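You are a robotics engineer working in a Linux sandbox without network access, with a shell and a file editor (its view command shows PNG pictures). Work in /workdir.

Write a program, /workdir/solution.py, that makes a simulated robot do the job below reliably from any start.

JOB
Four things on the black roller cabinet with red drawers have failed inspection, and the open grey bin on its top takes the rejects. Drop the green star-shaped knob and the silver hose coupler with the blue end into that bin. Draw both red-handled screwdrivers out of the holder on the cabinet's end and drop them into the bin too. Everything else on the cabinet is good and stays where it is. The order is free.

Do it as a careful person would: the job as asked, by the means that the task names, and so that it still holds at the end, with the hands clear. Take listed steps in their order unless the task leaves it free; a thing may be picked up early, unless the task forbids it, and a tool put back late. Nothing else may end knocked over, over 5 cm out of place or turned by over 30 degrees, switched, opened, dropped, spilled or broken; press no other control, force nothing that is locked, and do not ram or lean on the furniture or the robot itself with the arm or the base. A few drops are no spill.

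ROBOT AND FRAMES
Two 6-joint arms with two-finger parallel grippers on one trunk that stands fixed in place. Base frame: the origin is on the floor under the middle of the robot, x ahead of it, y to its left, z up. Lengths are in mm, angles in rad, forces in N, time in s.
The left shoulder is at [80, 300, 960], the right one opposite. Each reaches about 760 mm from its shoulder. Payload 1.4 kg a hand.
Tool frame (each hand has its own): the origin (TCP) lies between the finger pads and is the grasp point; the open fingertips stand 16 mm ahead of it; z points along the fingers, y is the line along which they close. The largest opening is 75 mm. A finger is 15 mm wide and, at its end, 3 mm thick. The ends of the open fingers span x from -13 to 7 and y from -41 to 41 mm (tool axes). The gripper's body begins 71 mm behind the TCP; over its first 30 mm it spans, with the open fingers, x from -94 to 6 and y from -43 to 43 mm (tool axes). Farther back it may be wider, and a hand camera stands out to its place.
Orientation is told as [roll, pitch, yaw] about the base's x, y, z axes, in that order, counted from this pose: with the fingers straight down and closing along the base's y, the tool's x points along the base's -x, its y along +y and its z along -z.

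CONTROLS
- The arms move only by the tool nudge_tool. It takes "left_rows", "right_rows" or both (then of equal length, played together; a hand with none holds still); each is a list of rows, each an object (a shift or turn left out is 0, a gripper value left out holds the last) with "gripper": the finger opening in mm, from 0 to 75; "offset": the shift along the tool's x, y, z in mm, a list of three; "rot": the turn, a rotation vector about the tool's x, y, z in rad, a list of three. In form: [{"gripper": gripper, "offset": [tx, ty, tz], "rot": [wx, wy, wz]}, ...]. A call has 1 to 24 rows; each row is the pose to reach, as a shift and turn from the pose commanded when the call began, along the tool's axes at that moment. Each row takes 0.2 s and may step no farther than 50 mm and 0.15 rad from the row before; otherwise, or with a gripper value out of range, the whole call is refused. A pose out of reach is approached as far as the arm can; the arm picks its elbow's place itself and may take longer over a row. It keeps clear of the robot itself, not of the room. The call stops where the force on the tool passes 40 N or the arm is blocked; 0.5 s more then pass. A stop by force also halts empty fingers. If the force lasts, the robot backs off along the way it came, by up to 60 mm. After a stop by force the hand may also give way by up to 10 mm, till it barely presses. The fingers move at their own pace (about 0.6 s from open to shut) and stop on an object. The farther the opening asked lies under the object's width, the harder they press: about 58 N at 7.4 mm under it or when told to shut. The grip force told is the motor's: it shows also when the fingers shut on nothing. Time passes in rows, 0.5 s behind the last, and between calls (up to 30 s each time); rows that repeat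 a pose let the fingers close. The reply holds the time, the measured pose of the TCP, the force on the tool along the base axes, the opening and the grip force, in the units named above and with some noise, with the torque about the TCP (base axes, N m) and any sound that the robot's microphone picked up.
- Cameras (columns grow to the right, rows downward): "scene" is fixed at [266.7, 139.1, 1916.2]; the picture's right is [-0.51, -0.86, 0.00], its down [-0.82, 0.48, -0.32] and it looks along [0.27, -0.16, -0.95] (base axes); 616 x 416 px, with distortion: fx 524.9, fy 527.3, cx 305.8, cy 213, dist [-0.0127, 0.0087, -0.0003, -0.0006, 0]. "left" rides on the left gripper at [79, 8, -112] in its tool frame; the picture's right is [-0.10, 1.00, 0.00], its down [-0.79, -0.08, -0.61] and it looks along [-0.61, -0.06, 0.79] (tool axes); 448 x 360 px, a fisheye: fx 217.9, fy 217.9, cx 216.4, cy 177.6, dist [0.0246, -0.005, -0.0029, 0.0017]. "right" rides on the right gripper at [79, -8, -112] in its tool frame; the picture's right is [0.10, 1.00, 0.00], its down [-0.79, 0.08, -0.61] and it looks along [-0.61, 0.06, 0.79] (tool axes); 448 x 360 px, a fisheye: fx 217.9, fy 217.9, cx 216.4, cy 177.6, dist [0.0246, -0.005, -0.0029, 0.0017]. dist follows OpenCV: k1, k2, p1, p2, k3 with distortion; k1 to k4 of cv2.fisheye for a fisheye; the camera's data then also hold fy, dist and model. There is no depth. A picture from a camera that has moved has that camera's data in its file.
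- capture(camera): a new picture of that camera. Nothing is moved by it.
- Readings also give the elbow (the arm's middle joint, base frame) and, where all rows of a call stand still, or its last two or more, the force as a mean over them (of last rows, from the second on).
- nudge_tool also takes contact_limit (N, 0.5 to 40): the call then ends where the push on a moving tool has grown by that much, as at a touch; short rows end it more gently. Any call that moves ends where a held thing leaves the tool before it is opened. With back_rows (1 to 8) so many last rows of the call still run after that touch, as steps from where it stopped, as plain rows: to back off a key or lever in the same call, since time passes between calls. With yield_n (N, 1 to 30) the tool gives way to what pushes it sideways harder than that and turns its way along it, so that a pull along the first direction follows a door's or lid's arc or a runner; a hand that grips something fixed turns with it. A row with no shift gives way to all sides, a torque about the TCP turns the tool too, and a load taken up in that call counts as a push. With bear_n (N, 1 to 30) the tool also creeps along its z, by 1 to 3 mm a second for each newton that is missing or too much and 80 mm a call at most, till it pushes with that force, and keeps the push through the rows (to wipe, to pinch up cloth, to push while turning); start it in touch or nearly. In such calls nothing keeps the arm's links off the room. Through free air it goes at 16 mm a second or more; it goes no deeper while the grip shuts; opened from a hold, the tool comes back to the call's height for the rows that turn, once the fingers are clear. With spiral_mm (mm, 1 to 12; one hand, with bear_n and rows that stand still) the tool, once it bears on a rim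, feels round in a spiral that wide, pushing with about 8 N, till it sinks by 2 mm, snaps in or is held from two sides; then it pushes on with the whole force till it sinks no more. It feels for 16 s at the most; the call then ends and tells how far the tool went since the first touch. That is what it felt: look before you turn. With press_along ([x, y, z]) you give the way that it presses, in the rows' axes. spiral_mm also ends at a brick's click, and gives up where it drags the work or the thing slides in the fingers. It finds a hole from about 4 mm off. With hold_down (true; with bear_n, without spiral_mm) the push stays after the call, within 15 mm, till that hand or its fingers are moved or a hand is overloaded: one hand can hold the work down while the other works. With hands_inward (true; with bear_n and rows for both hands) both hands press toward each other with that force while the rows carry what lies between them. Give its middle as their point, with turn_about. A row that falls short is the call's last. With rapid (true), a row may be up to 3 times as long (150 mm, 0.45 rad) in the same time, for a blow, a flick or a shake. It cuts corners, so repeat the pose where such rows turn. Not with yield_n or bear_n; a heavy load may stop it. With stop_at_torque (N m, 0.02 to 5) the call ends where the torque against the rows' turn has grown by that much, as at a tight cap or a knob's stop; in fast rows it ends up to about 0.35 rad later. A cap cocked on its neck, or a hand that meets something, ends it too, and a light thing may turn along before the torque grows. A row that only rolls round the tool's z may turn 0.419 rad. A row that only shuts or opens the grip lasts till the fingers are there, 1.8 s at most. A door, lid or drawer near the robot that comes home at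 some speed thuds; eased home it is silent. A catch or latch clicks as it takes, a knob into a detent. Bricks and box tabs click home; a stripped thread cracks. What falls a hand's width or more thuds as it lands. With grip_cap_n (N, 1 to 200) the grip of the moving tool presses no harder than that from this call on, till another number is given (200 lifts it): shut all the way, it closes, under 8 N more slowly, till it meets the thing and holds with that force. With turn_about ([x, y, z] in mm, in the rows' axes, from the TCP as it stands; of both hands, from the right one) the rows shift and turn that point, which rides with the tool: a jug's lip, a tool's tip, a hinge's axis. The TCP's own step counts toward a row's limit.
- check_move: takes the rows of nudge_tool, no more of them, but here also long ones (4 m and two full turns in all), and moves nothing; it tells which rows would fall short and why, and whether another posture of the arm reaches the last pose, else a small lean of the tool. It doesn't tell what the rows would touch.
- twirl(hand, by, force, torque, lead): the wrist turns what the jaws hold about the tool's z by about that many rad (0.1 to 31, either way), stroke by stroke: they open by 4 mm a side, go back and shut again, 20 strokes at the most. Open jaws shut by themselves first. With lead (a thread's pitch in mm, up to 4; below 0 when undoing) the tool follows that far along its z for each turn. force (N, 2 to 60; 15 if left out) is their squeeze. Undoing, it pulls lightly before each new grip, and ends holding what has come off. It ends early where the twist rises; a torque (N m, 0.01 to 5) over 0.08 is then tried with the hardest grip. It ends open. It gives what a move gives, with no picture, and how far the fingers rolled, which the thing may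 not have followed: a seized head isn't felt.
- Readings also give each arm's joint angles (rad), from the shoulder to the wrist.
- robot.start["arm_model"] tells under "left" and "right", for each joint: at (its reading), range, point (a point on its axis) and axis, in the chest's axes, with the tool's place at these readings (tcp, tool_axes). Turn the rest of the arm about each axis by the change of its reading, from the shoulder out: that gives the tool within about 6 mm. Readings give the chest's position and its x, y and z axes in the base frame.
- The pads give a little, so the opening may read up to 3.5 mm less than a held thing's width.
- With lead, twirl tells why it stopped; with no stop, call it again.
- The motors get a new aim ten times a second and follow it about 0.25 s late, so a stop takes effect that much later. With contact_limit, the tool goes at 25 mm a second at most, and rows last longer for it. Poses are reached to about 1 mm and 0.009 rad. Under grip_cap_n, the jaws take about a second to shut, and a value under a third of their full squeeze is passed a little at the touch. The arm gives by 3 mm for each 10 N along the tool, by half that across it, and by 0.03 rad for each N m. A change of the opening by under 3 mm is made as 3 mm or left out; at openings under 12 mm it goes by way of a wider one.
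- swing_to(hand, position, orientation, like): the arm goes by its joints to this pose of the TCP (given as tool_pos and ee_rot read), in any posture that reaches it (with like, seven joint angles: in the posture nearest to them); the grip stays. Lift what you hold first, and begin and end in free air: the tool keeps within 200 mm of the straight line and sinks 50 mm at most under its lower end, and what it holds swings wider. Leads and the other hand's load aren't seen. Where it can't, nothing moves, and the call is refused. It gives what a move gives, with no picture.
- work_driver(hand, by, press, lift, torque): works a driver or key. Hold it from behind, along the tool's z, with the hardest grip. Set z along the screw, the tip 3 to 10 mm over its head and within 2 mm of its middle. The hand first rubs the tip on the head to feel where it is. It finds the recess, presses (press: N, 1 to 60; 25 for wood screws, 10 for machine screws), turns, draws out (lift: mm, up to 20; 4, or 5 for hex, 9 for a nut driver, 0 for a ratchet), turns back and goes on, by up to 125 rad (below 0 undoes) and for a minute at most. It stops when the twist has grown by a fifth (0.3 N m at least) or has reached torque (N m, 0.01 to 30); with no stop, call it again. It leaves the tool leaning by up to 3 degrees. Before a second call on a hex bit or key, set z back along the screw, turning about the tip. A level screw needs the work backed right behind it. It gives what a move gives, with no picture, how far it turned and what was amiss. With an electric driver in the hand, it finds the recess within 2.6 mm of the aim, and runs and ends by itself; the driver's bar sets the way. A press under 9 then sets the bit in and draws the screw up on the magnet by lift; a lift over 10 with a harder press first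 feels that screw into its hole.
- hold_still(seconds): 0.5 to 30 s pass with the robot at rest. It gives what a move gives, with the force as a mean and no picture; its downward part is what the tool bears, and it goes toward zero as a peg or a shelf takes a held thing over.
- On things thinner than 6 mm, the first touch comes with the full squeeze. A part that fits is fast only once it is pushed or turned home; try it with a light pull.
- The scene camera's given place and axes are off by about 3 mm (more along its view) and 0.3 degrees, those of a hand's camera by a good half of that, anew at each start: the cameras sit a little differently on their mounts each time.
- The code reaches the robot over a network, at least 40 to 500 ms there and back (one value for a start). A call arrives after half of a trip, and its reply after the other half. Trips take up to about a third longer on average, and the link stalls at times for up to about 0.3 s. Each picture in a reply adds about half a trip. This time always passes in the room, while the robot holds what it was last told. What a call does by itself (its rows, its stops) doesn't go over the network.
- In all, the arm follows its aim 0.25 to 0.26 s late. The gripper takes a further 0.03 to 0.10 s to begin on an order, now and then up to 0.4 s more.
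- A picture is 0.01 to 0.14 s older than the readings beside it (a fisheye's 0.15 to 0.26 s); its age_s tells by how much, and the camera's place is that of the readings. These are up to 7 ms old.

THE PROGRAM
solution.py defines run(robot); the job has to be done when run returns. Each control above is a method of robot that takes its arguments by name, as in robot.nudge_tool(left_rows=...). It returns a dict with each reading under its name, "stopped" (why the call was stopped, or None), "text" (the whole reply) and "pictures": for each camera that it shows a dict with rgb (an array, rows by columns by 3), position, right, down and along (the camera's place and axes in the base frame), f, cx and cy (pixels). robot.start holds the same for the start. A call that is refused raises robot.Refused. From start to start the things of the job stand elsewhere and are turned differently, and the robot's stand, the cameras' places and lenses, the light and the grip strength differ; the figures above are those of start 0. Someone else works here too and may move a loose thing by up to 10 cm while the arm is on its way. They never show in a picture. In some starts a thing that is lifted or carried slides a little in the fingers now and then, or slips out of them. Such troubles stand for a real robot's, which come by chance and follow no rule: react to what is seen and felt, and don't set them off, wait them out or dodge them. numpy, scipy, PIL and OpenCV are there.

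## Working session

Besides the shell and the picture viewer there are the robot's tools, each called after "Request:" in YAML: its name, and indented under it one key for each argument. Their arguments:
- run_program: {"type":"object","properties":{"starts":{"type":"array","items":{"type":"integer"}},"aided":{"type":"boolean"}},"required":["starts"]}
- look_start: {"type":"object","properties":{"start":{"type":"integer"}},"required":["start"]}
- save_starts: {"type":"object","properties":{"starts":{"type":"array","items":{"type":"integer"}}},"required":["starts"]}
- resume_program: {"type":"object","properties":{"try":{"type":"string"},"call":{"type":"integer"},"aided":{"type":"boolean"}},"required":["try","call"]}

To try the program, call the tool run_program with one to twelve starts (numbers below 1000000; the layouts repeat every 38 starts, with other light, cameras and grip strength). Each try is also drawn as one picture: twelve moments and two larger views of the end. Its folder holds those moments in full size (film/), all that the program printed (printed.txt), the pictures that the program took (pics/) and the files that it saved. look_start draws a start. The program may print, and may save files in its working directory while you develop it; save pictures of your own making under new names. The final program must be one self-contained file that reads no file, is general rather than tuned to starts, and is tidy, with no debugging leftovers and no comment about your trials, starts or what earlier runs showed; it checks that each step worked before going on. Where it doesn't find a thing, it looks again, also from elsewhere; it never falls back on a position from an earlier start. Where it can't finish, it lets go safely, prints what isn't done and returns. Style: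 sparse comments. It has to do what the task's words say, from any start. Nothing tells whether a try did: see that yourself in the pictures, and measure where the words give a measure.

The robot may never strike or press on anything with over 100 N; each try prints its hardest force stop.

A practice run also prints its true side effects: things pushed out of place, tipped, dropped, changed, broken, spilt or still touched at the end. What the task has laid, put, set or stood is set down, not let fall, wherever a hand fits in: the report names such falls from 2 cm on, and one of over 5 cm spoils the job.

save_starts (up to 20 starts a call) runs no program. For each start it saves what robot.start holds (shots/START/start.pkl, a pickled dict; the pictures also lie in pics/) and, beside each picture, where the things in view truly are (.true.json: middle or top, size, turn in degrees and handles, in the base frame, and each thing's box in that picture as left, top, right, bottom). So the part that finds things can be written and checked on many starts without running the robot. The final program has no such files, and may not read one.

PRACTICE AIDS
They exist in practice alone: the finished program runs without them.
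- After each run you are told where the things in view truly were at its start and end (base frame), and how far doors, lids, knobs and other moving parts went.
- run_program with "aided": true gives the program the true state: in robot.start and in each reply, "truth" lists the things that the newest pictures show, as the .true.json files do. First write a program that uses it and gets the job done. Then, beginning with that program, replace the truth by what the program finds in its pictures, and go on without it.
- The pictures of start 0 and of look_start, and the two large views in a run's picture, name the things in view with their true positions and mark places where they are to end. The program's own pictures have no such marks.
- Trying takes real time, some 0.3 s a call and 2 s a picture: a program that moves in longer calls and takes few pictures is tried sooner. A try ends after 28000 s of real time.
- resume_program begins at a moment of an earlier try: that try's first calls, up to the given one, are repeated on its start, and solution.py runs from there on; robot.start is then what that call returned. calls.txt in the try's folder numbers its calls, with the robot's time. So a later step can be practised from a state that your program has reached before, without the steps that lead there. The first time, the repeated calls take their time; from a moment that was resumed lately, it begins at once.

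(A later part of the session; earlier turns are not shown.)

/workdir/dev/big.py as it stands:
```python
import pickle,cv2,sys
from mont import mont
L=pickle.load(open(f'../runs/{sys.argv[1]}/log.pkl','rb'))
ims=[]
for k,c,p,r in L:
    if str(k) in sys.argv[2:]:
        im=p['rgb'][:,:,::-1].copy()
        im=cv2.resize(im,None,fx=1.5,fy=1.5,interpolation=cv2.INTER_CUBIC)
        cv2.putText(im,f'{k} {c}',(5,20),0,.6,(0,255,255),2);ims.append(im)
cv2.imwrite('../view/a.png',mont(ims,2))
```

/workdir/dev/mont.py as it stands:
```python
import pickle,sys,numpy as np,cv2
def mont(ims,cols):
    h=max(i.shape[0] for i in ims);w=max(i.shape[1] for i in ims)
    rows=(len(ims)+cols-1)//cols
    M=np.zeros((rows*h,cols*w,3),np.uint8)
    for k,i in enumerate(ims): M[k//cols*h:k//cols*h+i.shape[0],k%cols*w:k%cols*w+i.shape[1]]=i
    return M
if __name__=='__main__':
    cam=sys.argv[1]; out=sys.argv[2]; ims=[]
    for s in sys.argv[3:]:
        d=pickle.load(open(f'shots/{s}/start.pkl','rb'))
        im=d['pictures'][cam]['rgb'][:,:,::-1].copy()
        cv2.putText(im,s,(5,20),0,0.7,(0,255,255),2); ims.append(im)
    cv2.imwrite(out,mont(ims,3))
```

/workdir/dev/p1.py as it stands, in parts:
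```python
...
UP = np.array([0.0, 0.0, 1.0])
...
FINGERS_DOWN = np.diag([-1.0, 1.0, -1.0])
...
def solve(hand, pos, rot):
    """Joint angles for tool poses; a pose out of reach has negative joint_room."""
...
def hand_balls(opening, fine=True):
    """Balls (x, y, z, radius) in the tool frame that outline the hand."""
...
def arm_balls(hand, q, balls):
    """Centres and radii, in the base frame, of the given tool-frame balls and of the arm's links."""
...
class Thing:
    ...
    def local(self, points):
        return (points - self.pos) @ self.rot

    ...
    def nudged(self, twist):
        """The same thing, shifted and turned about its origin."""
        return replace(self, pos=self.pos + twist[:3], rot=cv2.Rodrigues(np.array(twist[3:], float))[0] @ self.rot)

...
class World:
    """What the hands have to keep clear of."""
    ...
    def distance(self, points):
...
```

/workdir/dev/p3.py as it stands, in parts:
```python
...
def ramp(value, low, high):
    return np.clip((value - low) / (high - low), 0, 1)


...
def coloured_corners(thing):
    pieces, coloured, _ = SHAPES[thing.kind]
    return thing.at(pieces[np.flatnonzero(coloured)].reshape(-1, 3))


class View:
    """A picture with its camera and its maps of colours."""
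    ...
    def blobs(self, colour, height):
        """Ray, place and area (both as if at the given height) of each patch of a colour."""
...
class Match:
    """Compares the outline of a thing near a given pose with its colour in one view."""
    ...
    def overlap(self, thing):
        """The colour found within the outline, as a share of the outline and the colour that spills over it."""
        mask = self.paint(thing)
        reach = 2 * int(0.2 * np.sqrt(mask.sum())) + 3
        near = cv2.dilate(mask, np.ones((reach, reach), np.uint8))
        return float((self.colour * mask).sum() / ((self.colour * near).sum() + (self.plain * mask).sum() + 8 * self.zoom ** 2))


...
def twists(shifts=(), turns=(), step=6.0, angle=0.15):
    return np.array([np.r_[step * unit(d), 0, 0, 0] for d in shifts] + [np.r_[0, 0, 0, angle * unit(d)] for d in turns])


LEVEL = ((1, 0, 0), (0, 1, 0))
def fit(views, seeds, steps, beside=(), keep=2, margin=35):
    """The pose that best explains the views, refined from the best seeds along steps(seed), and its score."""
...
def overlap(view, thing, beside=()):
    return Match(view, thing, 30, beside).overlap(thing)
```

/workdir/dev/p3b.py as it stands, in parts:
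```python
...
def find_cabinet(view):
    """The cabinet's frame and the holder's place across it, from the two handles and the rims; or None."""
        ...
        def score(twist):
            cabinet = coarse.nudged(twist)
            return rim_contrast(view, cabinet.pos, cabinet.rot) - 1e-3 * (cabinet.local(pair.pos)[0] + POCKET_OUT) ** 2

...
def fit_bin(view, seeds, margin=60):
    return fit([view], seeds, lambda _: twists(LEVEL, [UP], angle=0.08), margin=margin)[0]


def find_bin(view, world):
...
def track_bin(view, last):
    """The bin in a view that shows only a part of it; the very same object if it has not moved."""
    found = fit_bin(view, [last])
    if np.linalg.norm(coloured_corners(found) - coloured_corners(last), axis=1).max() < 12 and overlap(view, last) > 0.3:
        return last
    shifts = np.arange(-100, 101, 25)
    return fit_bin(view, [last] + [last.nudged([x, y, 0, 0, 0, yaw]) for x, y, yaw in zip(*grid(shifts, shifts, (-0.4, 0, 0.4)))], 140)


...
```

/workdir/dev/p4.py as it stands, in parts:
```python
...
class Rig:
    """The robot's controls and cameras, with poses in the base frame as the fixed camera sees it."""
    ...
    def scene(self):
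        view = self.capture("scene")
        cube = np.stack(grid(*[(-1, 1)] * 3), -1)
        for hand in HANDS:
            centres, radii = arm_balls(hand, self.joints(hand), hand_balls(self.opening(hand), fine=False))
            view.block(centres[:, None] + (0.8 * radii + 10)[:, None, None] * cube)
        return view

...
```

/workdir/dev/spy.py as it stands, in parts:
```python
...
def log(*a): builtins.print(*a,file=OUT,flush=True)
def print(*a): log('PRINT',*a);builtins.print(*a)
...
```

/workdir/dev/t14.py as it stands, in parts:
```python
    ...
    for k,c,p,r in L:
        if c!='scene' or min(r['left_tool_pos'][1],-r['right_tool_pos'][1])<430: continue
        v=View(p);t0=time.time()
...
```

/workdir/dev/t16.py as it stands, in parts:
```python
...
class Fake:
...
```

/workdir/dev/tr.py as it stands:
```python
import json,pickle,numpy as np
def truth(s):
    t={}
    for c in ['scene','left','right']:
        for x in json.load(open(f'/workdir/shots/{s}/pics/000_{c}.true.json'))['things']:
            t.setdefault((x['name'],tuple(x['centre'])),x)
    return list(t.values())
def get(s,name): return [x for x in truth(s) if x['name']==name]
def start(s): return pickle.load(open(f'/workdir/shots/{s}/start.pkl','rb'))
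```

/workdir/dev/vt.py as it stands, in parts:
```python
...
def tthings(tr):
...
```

View /workdir/view/a.png

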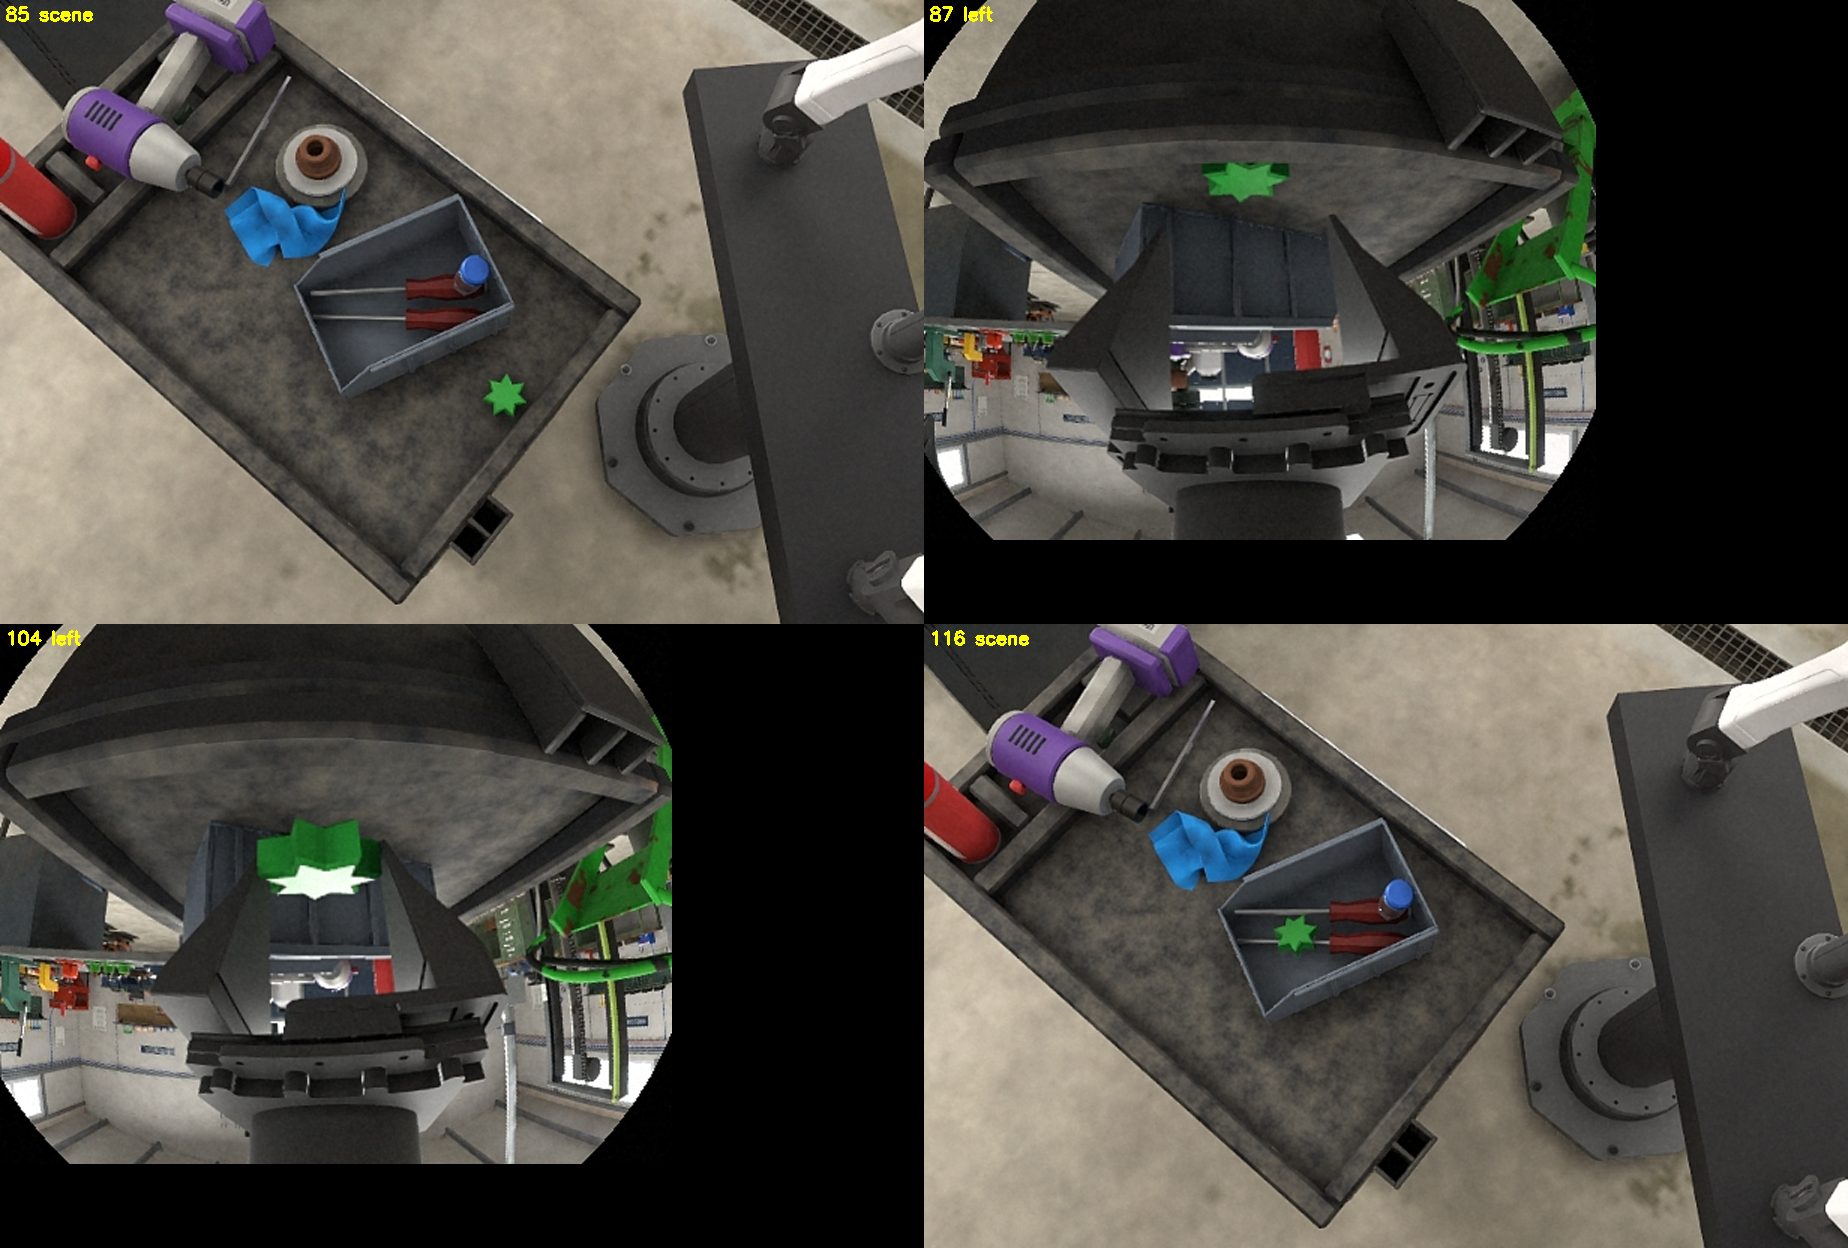

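```bash
cd /workdir/dev && sed -n 86,102p ../runs/009_start9/calls.txt | cut -c1-260; cat > t21.py <<'E'
from vt import *
exec(open('p4.py').read())
L=pickle.load(open('../runs/009_start9/log.pkl','rb'))
D={k:(c,p,r) for k,c,p,r in L}
v=View(D[5][1]);c,hy=find_cabinet(v);W=World(c,None,hy);W.bin=find_bin(v,W)
print(c.pos,np.degrees(np.arctan2(c.rot[1,0],c.rot[0,0])))
for k in (87,98):
    r=D[k][2];print(r['left_tool_pos'],r['left_ee_rot'],r['left_joint angles'],r['left_elbow'])
    tr=r['truth'];tr=tr['things'] if isinstance(tr,dict) else tr
for x in D[85][2]['truth']['things'] if isinstance(D[85][2]['truth'],dict) else D[85][2]['truth']: print(x)
r=D[87][2];rot=Rotation.from_euler("xyz", r["left_ee_rot"]).as_matrix() @ FINGERS_DOWN
print(rot)
B=hand_balls(75)
for pos in ([459.3, 56.5, 971.4],[470.6, 47.7, 946.3],[474.1,46.6,944.6],[475.4, 46.1, 938.3],[477.5, 42.6, 940.2],[489.7, 35.2, 919.5]):
    q=solve('left',np.array(pos)+[-2.6,-1,0],rot);cen,rad=arm_balls('left',q,B);d=W.distance(cen)-rad;i=d.argmin()
    np.set_printoptions(precision=2)
    print(pos,q,d[i],B[i] if i<len(B) else i-len(B),c.local(cen[i]))
E
python3 t21.py
```

```text
86 184.4 s nudge_tool
87 184.7 s capture
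88 185.9 s nudge_tool
89 186.9 s nudge_tool
90 189.5 s nudge_tool
91 192.1 s nudge_tool
92 194.4 s nudge_tool
93 196.0 s nudge_tool
94 198.1 s nudge_tool
95 202.6 s nudge_tool
96 202.8 s capture
97 207.4 s nudge_tool
98 207.8 s capture
99 209.1 s nudge_tool
100 211.8 s nudge_tool
101 213.9 s nudge_tool
102 215.6 s nudge_tool
[473.5  98.2   0. ] -44.80527220157721
[457.7, 58.8, 982.2] [0.028, -0.609, -0.667] [0.539, 0.353, 0.0, 1.47, 0.709, 1.525, -0.105] [156.1, 243.0, 1207.9]
[457.5, 64.5, 980.3] [0.022, -0.621, -0.673] [0.524, 0.332, 0.0, 1.511, 0.679, 1.508, -0.122] [152.1, 247.0, 1210.0]
{'name': 'quick coupler', 'centre': [524.0, -111.0, 961.0], 'size': [35.0, 35.0, 64.0], 'yaw': 51.0, 'tilt': 13, 'foot_top_z': [925.0, 998.0]}
{'name': 'order bin', 'centre': [611.0, -93.0, 950.0], 'size': [150.0, 230.0, 100.0], 'yaw': 110.0, 'tilt': 0, 'foot_top_z': [900.0, 1000.0]}
{'name': 'star knob', 'centre': [493.0, 31.0, 910.0], 'size': [53.0, 55.0, 20.0], 'yaw': 28.0, 'tilt': 0, 'foot_top_z': [900.0, 920.0]}
{'name': 'screwdriver', 'centre': [615.0, -114.0, 926.0], 'size': [220.0, 31.0, 31.0], 'yaw': -1.0, 'tilt': 90, 'foot_top_z': [898.0, 954.0]}
{'name': 'screwdriver', 'centre': [618.0, -78.0, 916.0], 'size': [220.0, 31.0, 31.0], 'yaw': -8.0, 'tilt': 135, 'foot_top_z': [888.0, 945.0]}
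[[-0.6  0.6  0.5]
 [ 0.5  0.8 -0.3]
 [-0.6  0.  -0.8]]
[459.3, 56.5, 971.4] [-0.55  0.36  1.51  0.67  0.04  0.1 ] 23.97445297241211 [  6.  -40.5  16.    0. ] [ 27.63 -81.33 953.92]
[470.6, 47.7, 946.3] [-0.55  0.42  1.51  0.59  0.04  0.1 ] 5.308011531829834 [ 6.  40.5 16.   0. ] [ 31.26   0.67 930.68]
[474.1, 46.6, 944.6] [-0.55  0.44  1.5   0.59  0.04  0.1 ] 6.670231819152832 [ 6.  43.5  8.   0. ] [ 29.61   4.59 935.61]
[475.4, 46.1, 938.3] [-0.55  0.45  1.51  0.57  0.04  0.1 ] 4.887012481689453 [ 6.  43.5  8.   0. ] [ 30.89   5.15 929.31]
[477.5, 42.6, 940.2] [-0.55  0.46  1.49  0.59  0.04  0.09] 8.767157554626465 [ 6.  46.5  0.   0. ] [ 29.93   6.37 937.84]
[489.7, 35.2, 919.5] [-0.55  0.53  1.46  0.54  0.04  0.09] 2.01934814453125 [  6.  -40.5  16.    0. ] [ 64.2  -75.02 902.02]
```

```bash
cd /workdir/dev && python3 big.py 009_start2 64 98 155 144; grep -E "#(63|64|67|68|98|155) " ../runs/009_start2/trace.txt | cut -c1-200; grep -il "slip\|left the tool\|leaves" ../runs/*/trace.txt ../runs/*/printed.txt
```

```text
  #63 shot scene co[443 -53 932]t0 bi[613 -27 950]t0 kn[389  -8 910]t0 sc[606 -27 916]t135 sc[ 621  -38 1096]t120
  #64 shot scene co[443 -53 932]t0 bi[613 -27 950]t0 kn[389  -8 910]t0 sc[606 -27 916]t135 sc[ 621  -38 1096]t120
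  #67 shot scene co[443 -53 932]t0 bi[613 -27 950]t0 kn[389  -8 910]t0 sc[606 -27 916]t135 sc[ 618  -42 1076]t122
  #68 shot scene co[443 -53 932]t0 bi[613 -27 950]t0 kn[389  -8 910]t0 sc[606 -27 916]t135 sc[ 618  -42 1076]t122
  #98 shot scene co[554 -45 936]t180 bi[613 -27 950]t0 kn[389  -8 910]t0 sc[599 -36 916]t135 sc[629 -27 916]t90
  #155 shot scene co[554 -46 936]t180 bi[613 -27 950]t0 kn[526  -3 928]t90 sc[600 -36 916]t135 sc[629 -27 916]t90
../runs/006_start21/trace.txt
../runs/006_start27/trace.txt
```

View /workdir/view/a.png

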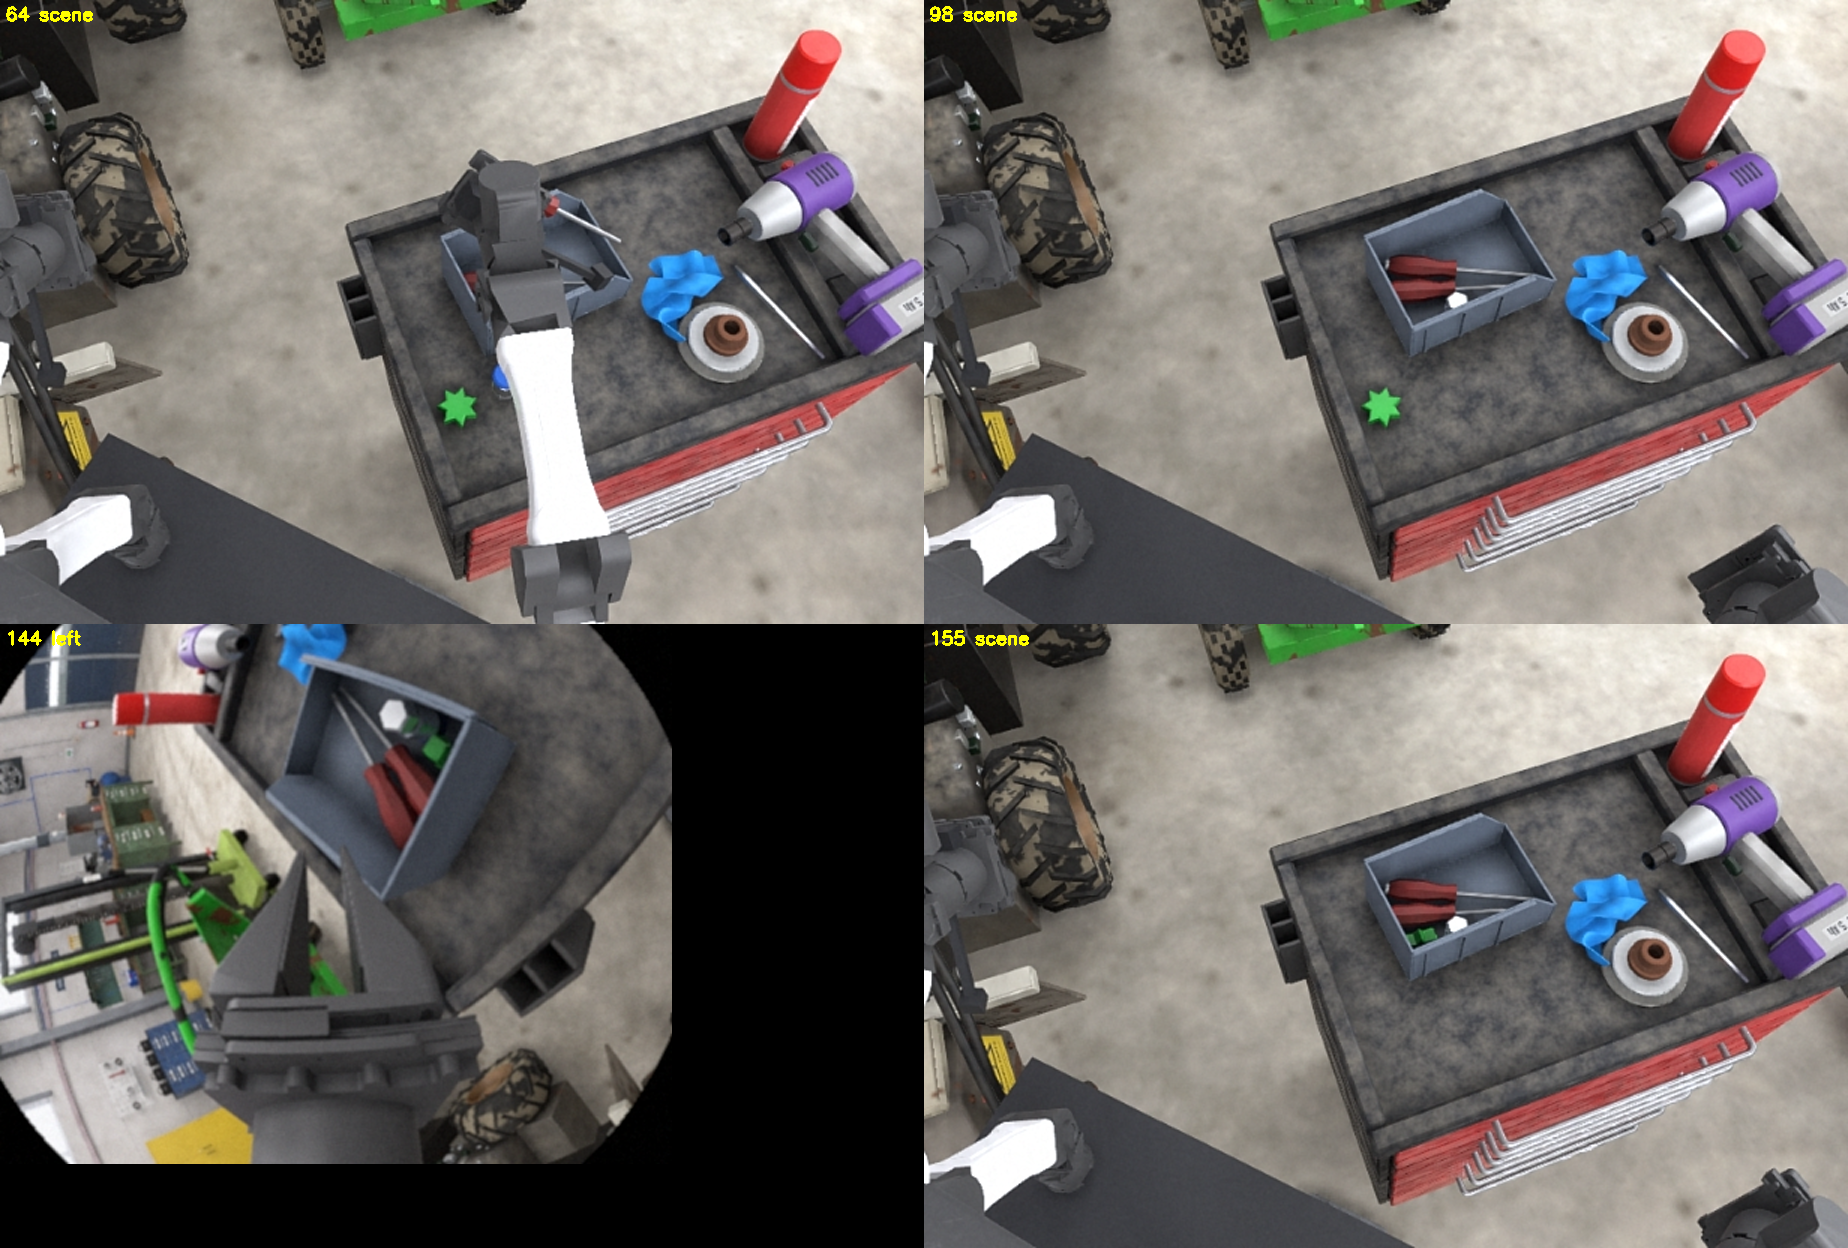

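```bash
cd /workdir/dev && cat > t22.py <<'E'
from vt import *
exec(open('p4.py').read())
from t16 import Fake
rng=np.random.default_rng(0)
for f in sorted(glob.glob('../runs/00[89]*/log.pkl')):
    L=pickle.load(open(f,'rb'));fake=Fake(L);rig=Rig(fake)
    v=View(L[0][2]);c,hy=find_cabinet(v);W=World(c,None,hy)
    txt=open(f.replace('log.pkl','trace.txt')).read().split('\n')
    over=[int(txt[i+1].split()[0][1:]) for i,l in enumerate(txt) if l.startswith('OVER')]
    out=[]
    for e in L:
        k,c,p,r=e
        if c!='scene': continue
        if min(r['left_tool_pos'][1],-r['right_tool_pos'][1])>430: W.bin=find_bin(View(p),W)
        if k not in over: continue
        fake.cur=e;v=rig.scene()
        def st(last):
            m=Match(v,last,140);new,s=fit([v],[last],lambda _: twists(LEVEL, [UP], angle=0.08), margin=60)
            return np.linalg.norm(coloured_corners(new) - coloured_corners(last), axis=1).max(),overlap(v,last),overlap(v,new),m.score(new)/max(m.score(last),1),m.colour.sum()/m.zoom**2
        a=st(W.bin);bs=[]
        for d in (15,25,40):
            ang=rng.uniform(0,7);bs.append(st(W.bin.nudged([d*np.cos(ang),d*np.sin(ang),0,0,0,0])))
        print(f[8:-8],k,'same d%.0f o%.2f/%.2f r%.3f px%.0f'%a,*['| d%.0f o%.2f/%.2f r%.3f'%b[:4] for b in bs])
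E
python3 t22.py
```

```text
009_start1 39 same d4 o0.82/0.83 r1.004 px5939 | d19 o0.71/0.83 r1.117 | d25 o0.60/0.83 r1.436 | d40 o0.58/0.83 r1.466
009_start1 60 same d2 o0.79/0.79 r1.003 px2888 | d17 o0.65/0.80 r1.202 | d25 o0.58/0.80 r1.411 | d42 o0.47/0.80 r1.927
009_start1 80 same d1 o0.79/0.79 r1.001 px5346 | d15 o0.65/0.79 r1.241 | d26 o0.51/0.79 r1.676 | d40 o0.49/0.79 r1.781
009_start1 126 same d0 o0.71/0.71 r1.000 px1296 | d15 o0.38/0.71 r2.458 | d26 o0.45/0.71 r1.734 | d40 o0.22/0.71 r741.194
009_start14 40 same d4 o0.74/0.76 r1.018 px3950 | d18 o0.62/0.76 r1.219 | d28 o0.54/0.76 r1.473 | d40 o0.44/0.76 r2.039
009_start14 61 same d6 o0.76/0.79 r1.028 px3058 | d20 o0.62/0.79 r1.252 | d29 o0.53/0.79 r1.530 | d41 o0.35/0.79 r2.590
009_start14 82 same d5 o0.76/0.78 r1.012 px5385 | d18 o0.64/0.78 r1.214 | d25 o0.56/0.78 r1.462 | d43 o0.53/0.78 r1.510
009_start14 102 same d4 o0.64/0.65 r1.006 px6978 | d19 o0.56/0.65 r1.220 | d25 o0.53/0.65 r1.330 | d39 o0.42/0.65 r1.962
009_start15 42 same d4 o0.86/0.87 r1.006 px6226 | d14 o0.77/0.87 r1.137 | d26 o0.66/0.87 r1.313 | d43 o0.67/0.87 r1.233
009_start15 62 same d1 o0.83/0.83 r1.005 px5442 | d18 o0.74/0.84 r1.091 | d25 o0.59/0.83 r1.431 | d41 o0.48/0.83 r1.885
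009_start15 84 same d2 o0.77/0.78 r1.004 px6222 | d14 o0.64/0.78 r1.250 | d25 o0.54/0.78 r1.522 | d42 o0.56/0.78 r1.430
009_start15 103 same d4 o0.90/0.91 r1.006 px4331 | d18 o0.72/0.91 r1.230 | d25 o0.67/0.91 r1.389 | d41 o0.55/0.91 r1.666
009_start19 39 same d3 o0.83/0.83 r1.007 px5284 | d14 o0.67/0.83 r1.262 | d28 o0.59/0.83 r1.395 | d42 o0.49/0.84 r1.860
009_start19 59 same d0 o0.77/0.77 r1.000 px9058 | d15 o0.69/0.77 r1.119 | d25 o0.56/0.77 r1.434 | d40 o0.54/0.77 r1.523
009_start19 91 same d3 o0.77/0.78 r1.004 px5654 | d16 o0.61/0.78 r1.303 | d24 o0.64/0.78 r1.256 | d38 o0.47/0.78 r1.850
009_start19 119 same d0 o0.65/0.65 r1.001 px4652 | d15 o0.54/0.65 r1.281 | d26 o0.45/0.65 r1.849 | d40 o0.29/0.65 r4.073
009_start2 41 same d5 o0.64/0.64 r1.009 px813 | d11 o0.59/0.63 r1.064 | d35 o0.13/0.65 r366.601 | d41 o0.07/0.65 r364.569
009_start2 64 same d13 o0.57/0.59 r1.042 px765 | d29 o0.40/0.59 r2.285 | d38 o0.17/0.59 r295.999 | d31 o0.27/0.59 r7.110
009_start2 68 same d2 o0.59/0.60 r1.013 px891 | d17 o0.36/0.60 r4.430 | d9 o0.50/0.60 r1.304 | d40 o0.26/0.59 r382.752
009_start2 89 same d3 o0.74/0.76 r1.022 px1370 | d14 o0.42/0.76 r1.986 | d27 o0.32/0.76 r5.959 | d40 o0.22/0.76 r5.522
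009_start2 129 same d0 o0.82/0.82 r1.000 px4744 | d15 o0.69/0.82 r1.190 | d25 o0.56/0.82 r1.554 | d40 o0.42/0.82 r2.279
009_start27 39 same d1 o0.85/0.86 r1.003 px2616 | d16 o0.72/0.86 r1.144 | d25 o0.56/0.86 r1.579 | d42 o0.52/0.86 r1.651
009_start27 61 same d3 o0.87/0.88 r1.006 px1676 | d16 o0.72/0.88 r1.156 | d28 o0.59/0.88 r1.429 | d40 o0.63/0.88 r1.398
009_start27 81 same d4 o0.70/0.70 r1.002 px3130 | d18 o0.61/0.70 r1.169 | d28 o0.50/0.70 r1.560 | d43 o0.41/0.70 r2.236
009_start27 102 same d3 o0.66/0.66 r1.004 px1504 | d15 o0.49/0.66 r1.494 | d26 o0.28/0.66 r5.693 | d41 o0.28/0.66 r42.078
009_start3 42 same d1 o0.86/0.87 r1.001 px3342 | d16 o0.63/0.87 r1.347 | d26 o0.60/0.87 r1.353 | d40 o0.47/0.87 r1.960
009_start3 63 same d5 o0.75/0.76 r1.008 px925 | d20 o0.35/0.76 r3.240 | d22 o0.33/0.75 r5.418 | d23 o0.59/0.76 r1.251
009_start3 83 same d1 o0.81/0.81 r1.002 px1333 | d16 o0.44/0.81 r2.141 | d26 o0.30/0.81 r10.973 | d40 o0.48/0.81 r1.700
009_start3 104 same d2 o0.76/0.77 r1.005 px1898 | d17 o0.56/0.77 r1.409 | d24 o0.55/0.77 r1.374 | d40 o0.41/0.77 r2.422
009_start6 40 same d2 o0.87/0.88 r1.005 px2016 | d17 o0.56/0.88 r1.550 | d26 o0.45/0.88 r2.126 | d42 o0.36/0.88 r5.581
009_start6 61 same d3 o0.82/0.83 r1.006 px1850 | d16 o0.50/0.83 r1.716 | d27 o0.37/0.83 r2.715 | d43 o0.26/0.82 r51.899
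009_start6 86 same d0 o0.81/0.81 r1.001 px5672 | d16 o0.65/0.81 r1.259 | d27 o0.61/0.81 r1.338 | d39 o0.48/0.81 r1.878
009_start6 115 same d1 o0.75/0.76 r1.006 px2126 | d16 o0.46/0.76 r1.817 | d27 o0.29/0.76 r3.477 | d41 o0.22/0.76 r9.236
009_start8 40 same d8 o0.87/0.88 r1.007 px2224 | d20 o0.74/0.88 r1.141 | d29 o0.61/0.89 r1.400 | d43 o0.33/0.89 r3.491
009_start8 61 same d0 o0.80/0.80 r1.001 px1769 | d17 o0.64/0.80 r1.215 | d25 o0.42/0.80 r2.213 | d40 o0.32/0.80 r4.406
009_start8 81 same d7 o0.81/0.82 r1.011 px2602 | d19 o0.69/0.82 r1.149 | d28 o0.54/0.82 r1.592 | d44 o0.40/0.82 r2.442
009_start8 114 same d2 o0.73/0.73 r1.002 px2830 | d15 o0.62/0.73 r1.186 | d24 o0.50/0.73 r1.603 | d39 o0.40/0.73 r2.199
009_start9 38 same d3 o0.85/0.86 r1.004 px5041 | d16 o0.73/0.86 r1.116 | d26 o0.61/0.86 r1.377 | d43 o0.57/0.86 r1.439
009_start9 58 same d3 o0.78/0.79 r1.007 px5664 | d17 o0.64/0.79 r1.220 | d24 o0.65/0.79 r1.264 | d43 o0.57/0.79 r1.370
009_start9 78 same d6 o0.66/0.66 r1.002 px7595 | d18 o0.59/0.66 r1.144 | d27 o0.51/0.66 r1.438 | d43 o0.50/0.66 r1.470
009_start9 109 same d3 o0.83/0.84 r1.009 px5573 | d14 o0.69/0.84 r1.238 | d24 o0.61/0.84 r1.432 | d42 o0.58/0.84 r1.431
```

```bash
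cd /workdir/dev && python3 - <<'E'
import re
s=open('p3b.py').read()
old='''    found = fit_bin(view, [last])
    if np.linalg.norm(coloured_corners(found) - coloured_corners(last), axis=1).max() < 12 and overlap(view, last) > 0.3:
        return last
'''
new='''    if overlap(view, last) > max(0.3, 0.9 * overlap(view, fit_bin(view, [last]))):
        return last
'''
assert old in s
open('p3b.py','w').write(s.replace(old,new))
E
cat > t23.py <<'E'
from vt import *
import collections
def blue2(p,k):
    v=View(p)
    rgb = cv2.GaussianBlur(p["rgb"].astype(np.float32), (0, 0), 0.7) + 1
    height, width = rgb.shape[:2]
    grey = (rgb[-height // 4:, width // 3:-width // 4] if v.fisheye else rgb).reshape(-1, 3)
    grey = grey[(grey[:, 1] > 20) & (grey[:, 1] <= max(np.percentile(grey[:, 1], 25), 100))]
    r, g, b = np.moveaxis(rgb / np.median(grey / grey[:, 1:2], 0), -1, 0)
    sat=ramp((b - r) / (b + 15), 0.42, 0.54);hue=(b - g) / (np.abs(b - r) + 1)
    az=((sat>.5)&(hue<.52)).astype(np.uint8)
    az=cv2.dilate(cv2.erode(az,np.ones((3,3),np.uint8)),np.ones((k,k),np.uint8))
    return v,v.colours['blue']*(1-az)
res=[]
def one(tag,p,tr):
    T=[t for t in tthings(tr) if t.kind=='coupler']
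    v,b2=blue2(p,11);b1=v.colours['blue']
    out=[]
    for m in (b1,b2):
        v.colours['blue']=m;good=0;bad=0
        for ray,place,area in v.blobs('blue',920):
            if not(300<place[0]<1000 and abs(place[1])<600): continue
            if T and np.linalg.norm(np.cross(T[0].pos-v.pos,ray))<50: good+=area
            elif T: bad=max(bad,area)
        out+=[good,bad]
    res.append((tag,*out))
for f in sorted(glob.glob('../runs/009*/log.pkl')):
    for k,c,p,r in pickle.load(open(f,'rb')):
        if r.get('truth'): one((f[8:-8],k,c),p,r['truth'])
print(len(res))
A=np.array([r[1:] for r in res])
print('bad before',(A[:,1]>60).sum(),'after',(A[:,3]>60).sum(),'good lost',(A[:,2]<.9*A[:,0]).sum())
for r in res:
    if r[4]>60 or r[3]<.9*r[1]: print(r[0],np.array(r[1:]).astype(int))
E
python3 t23.py | head -50
```

```text
473
bad before 35 after 1 good lost 1
('009_start8', 12, 'left') [67  0  0  0]
('009_start8', 125, 'left') [  0 385   0 385]
```

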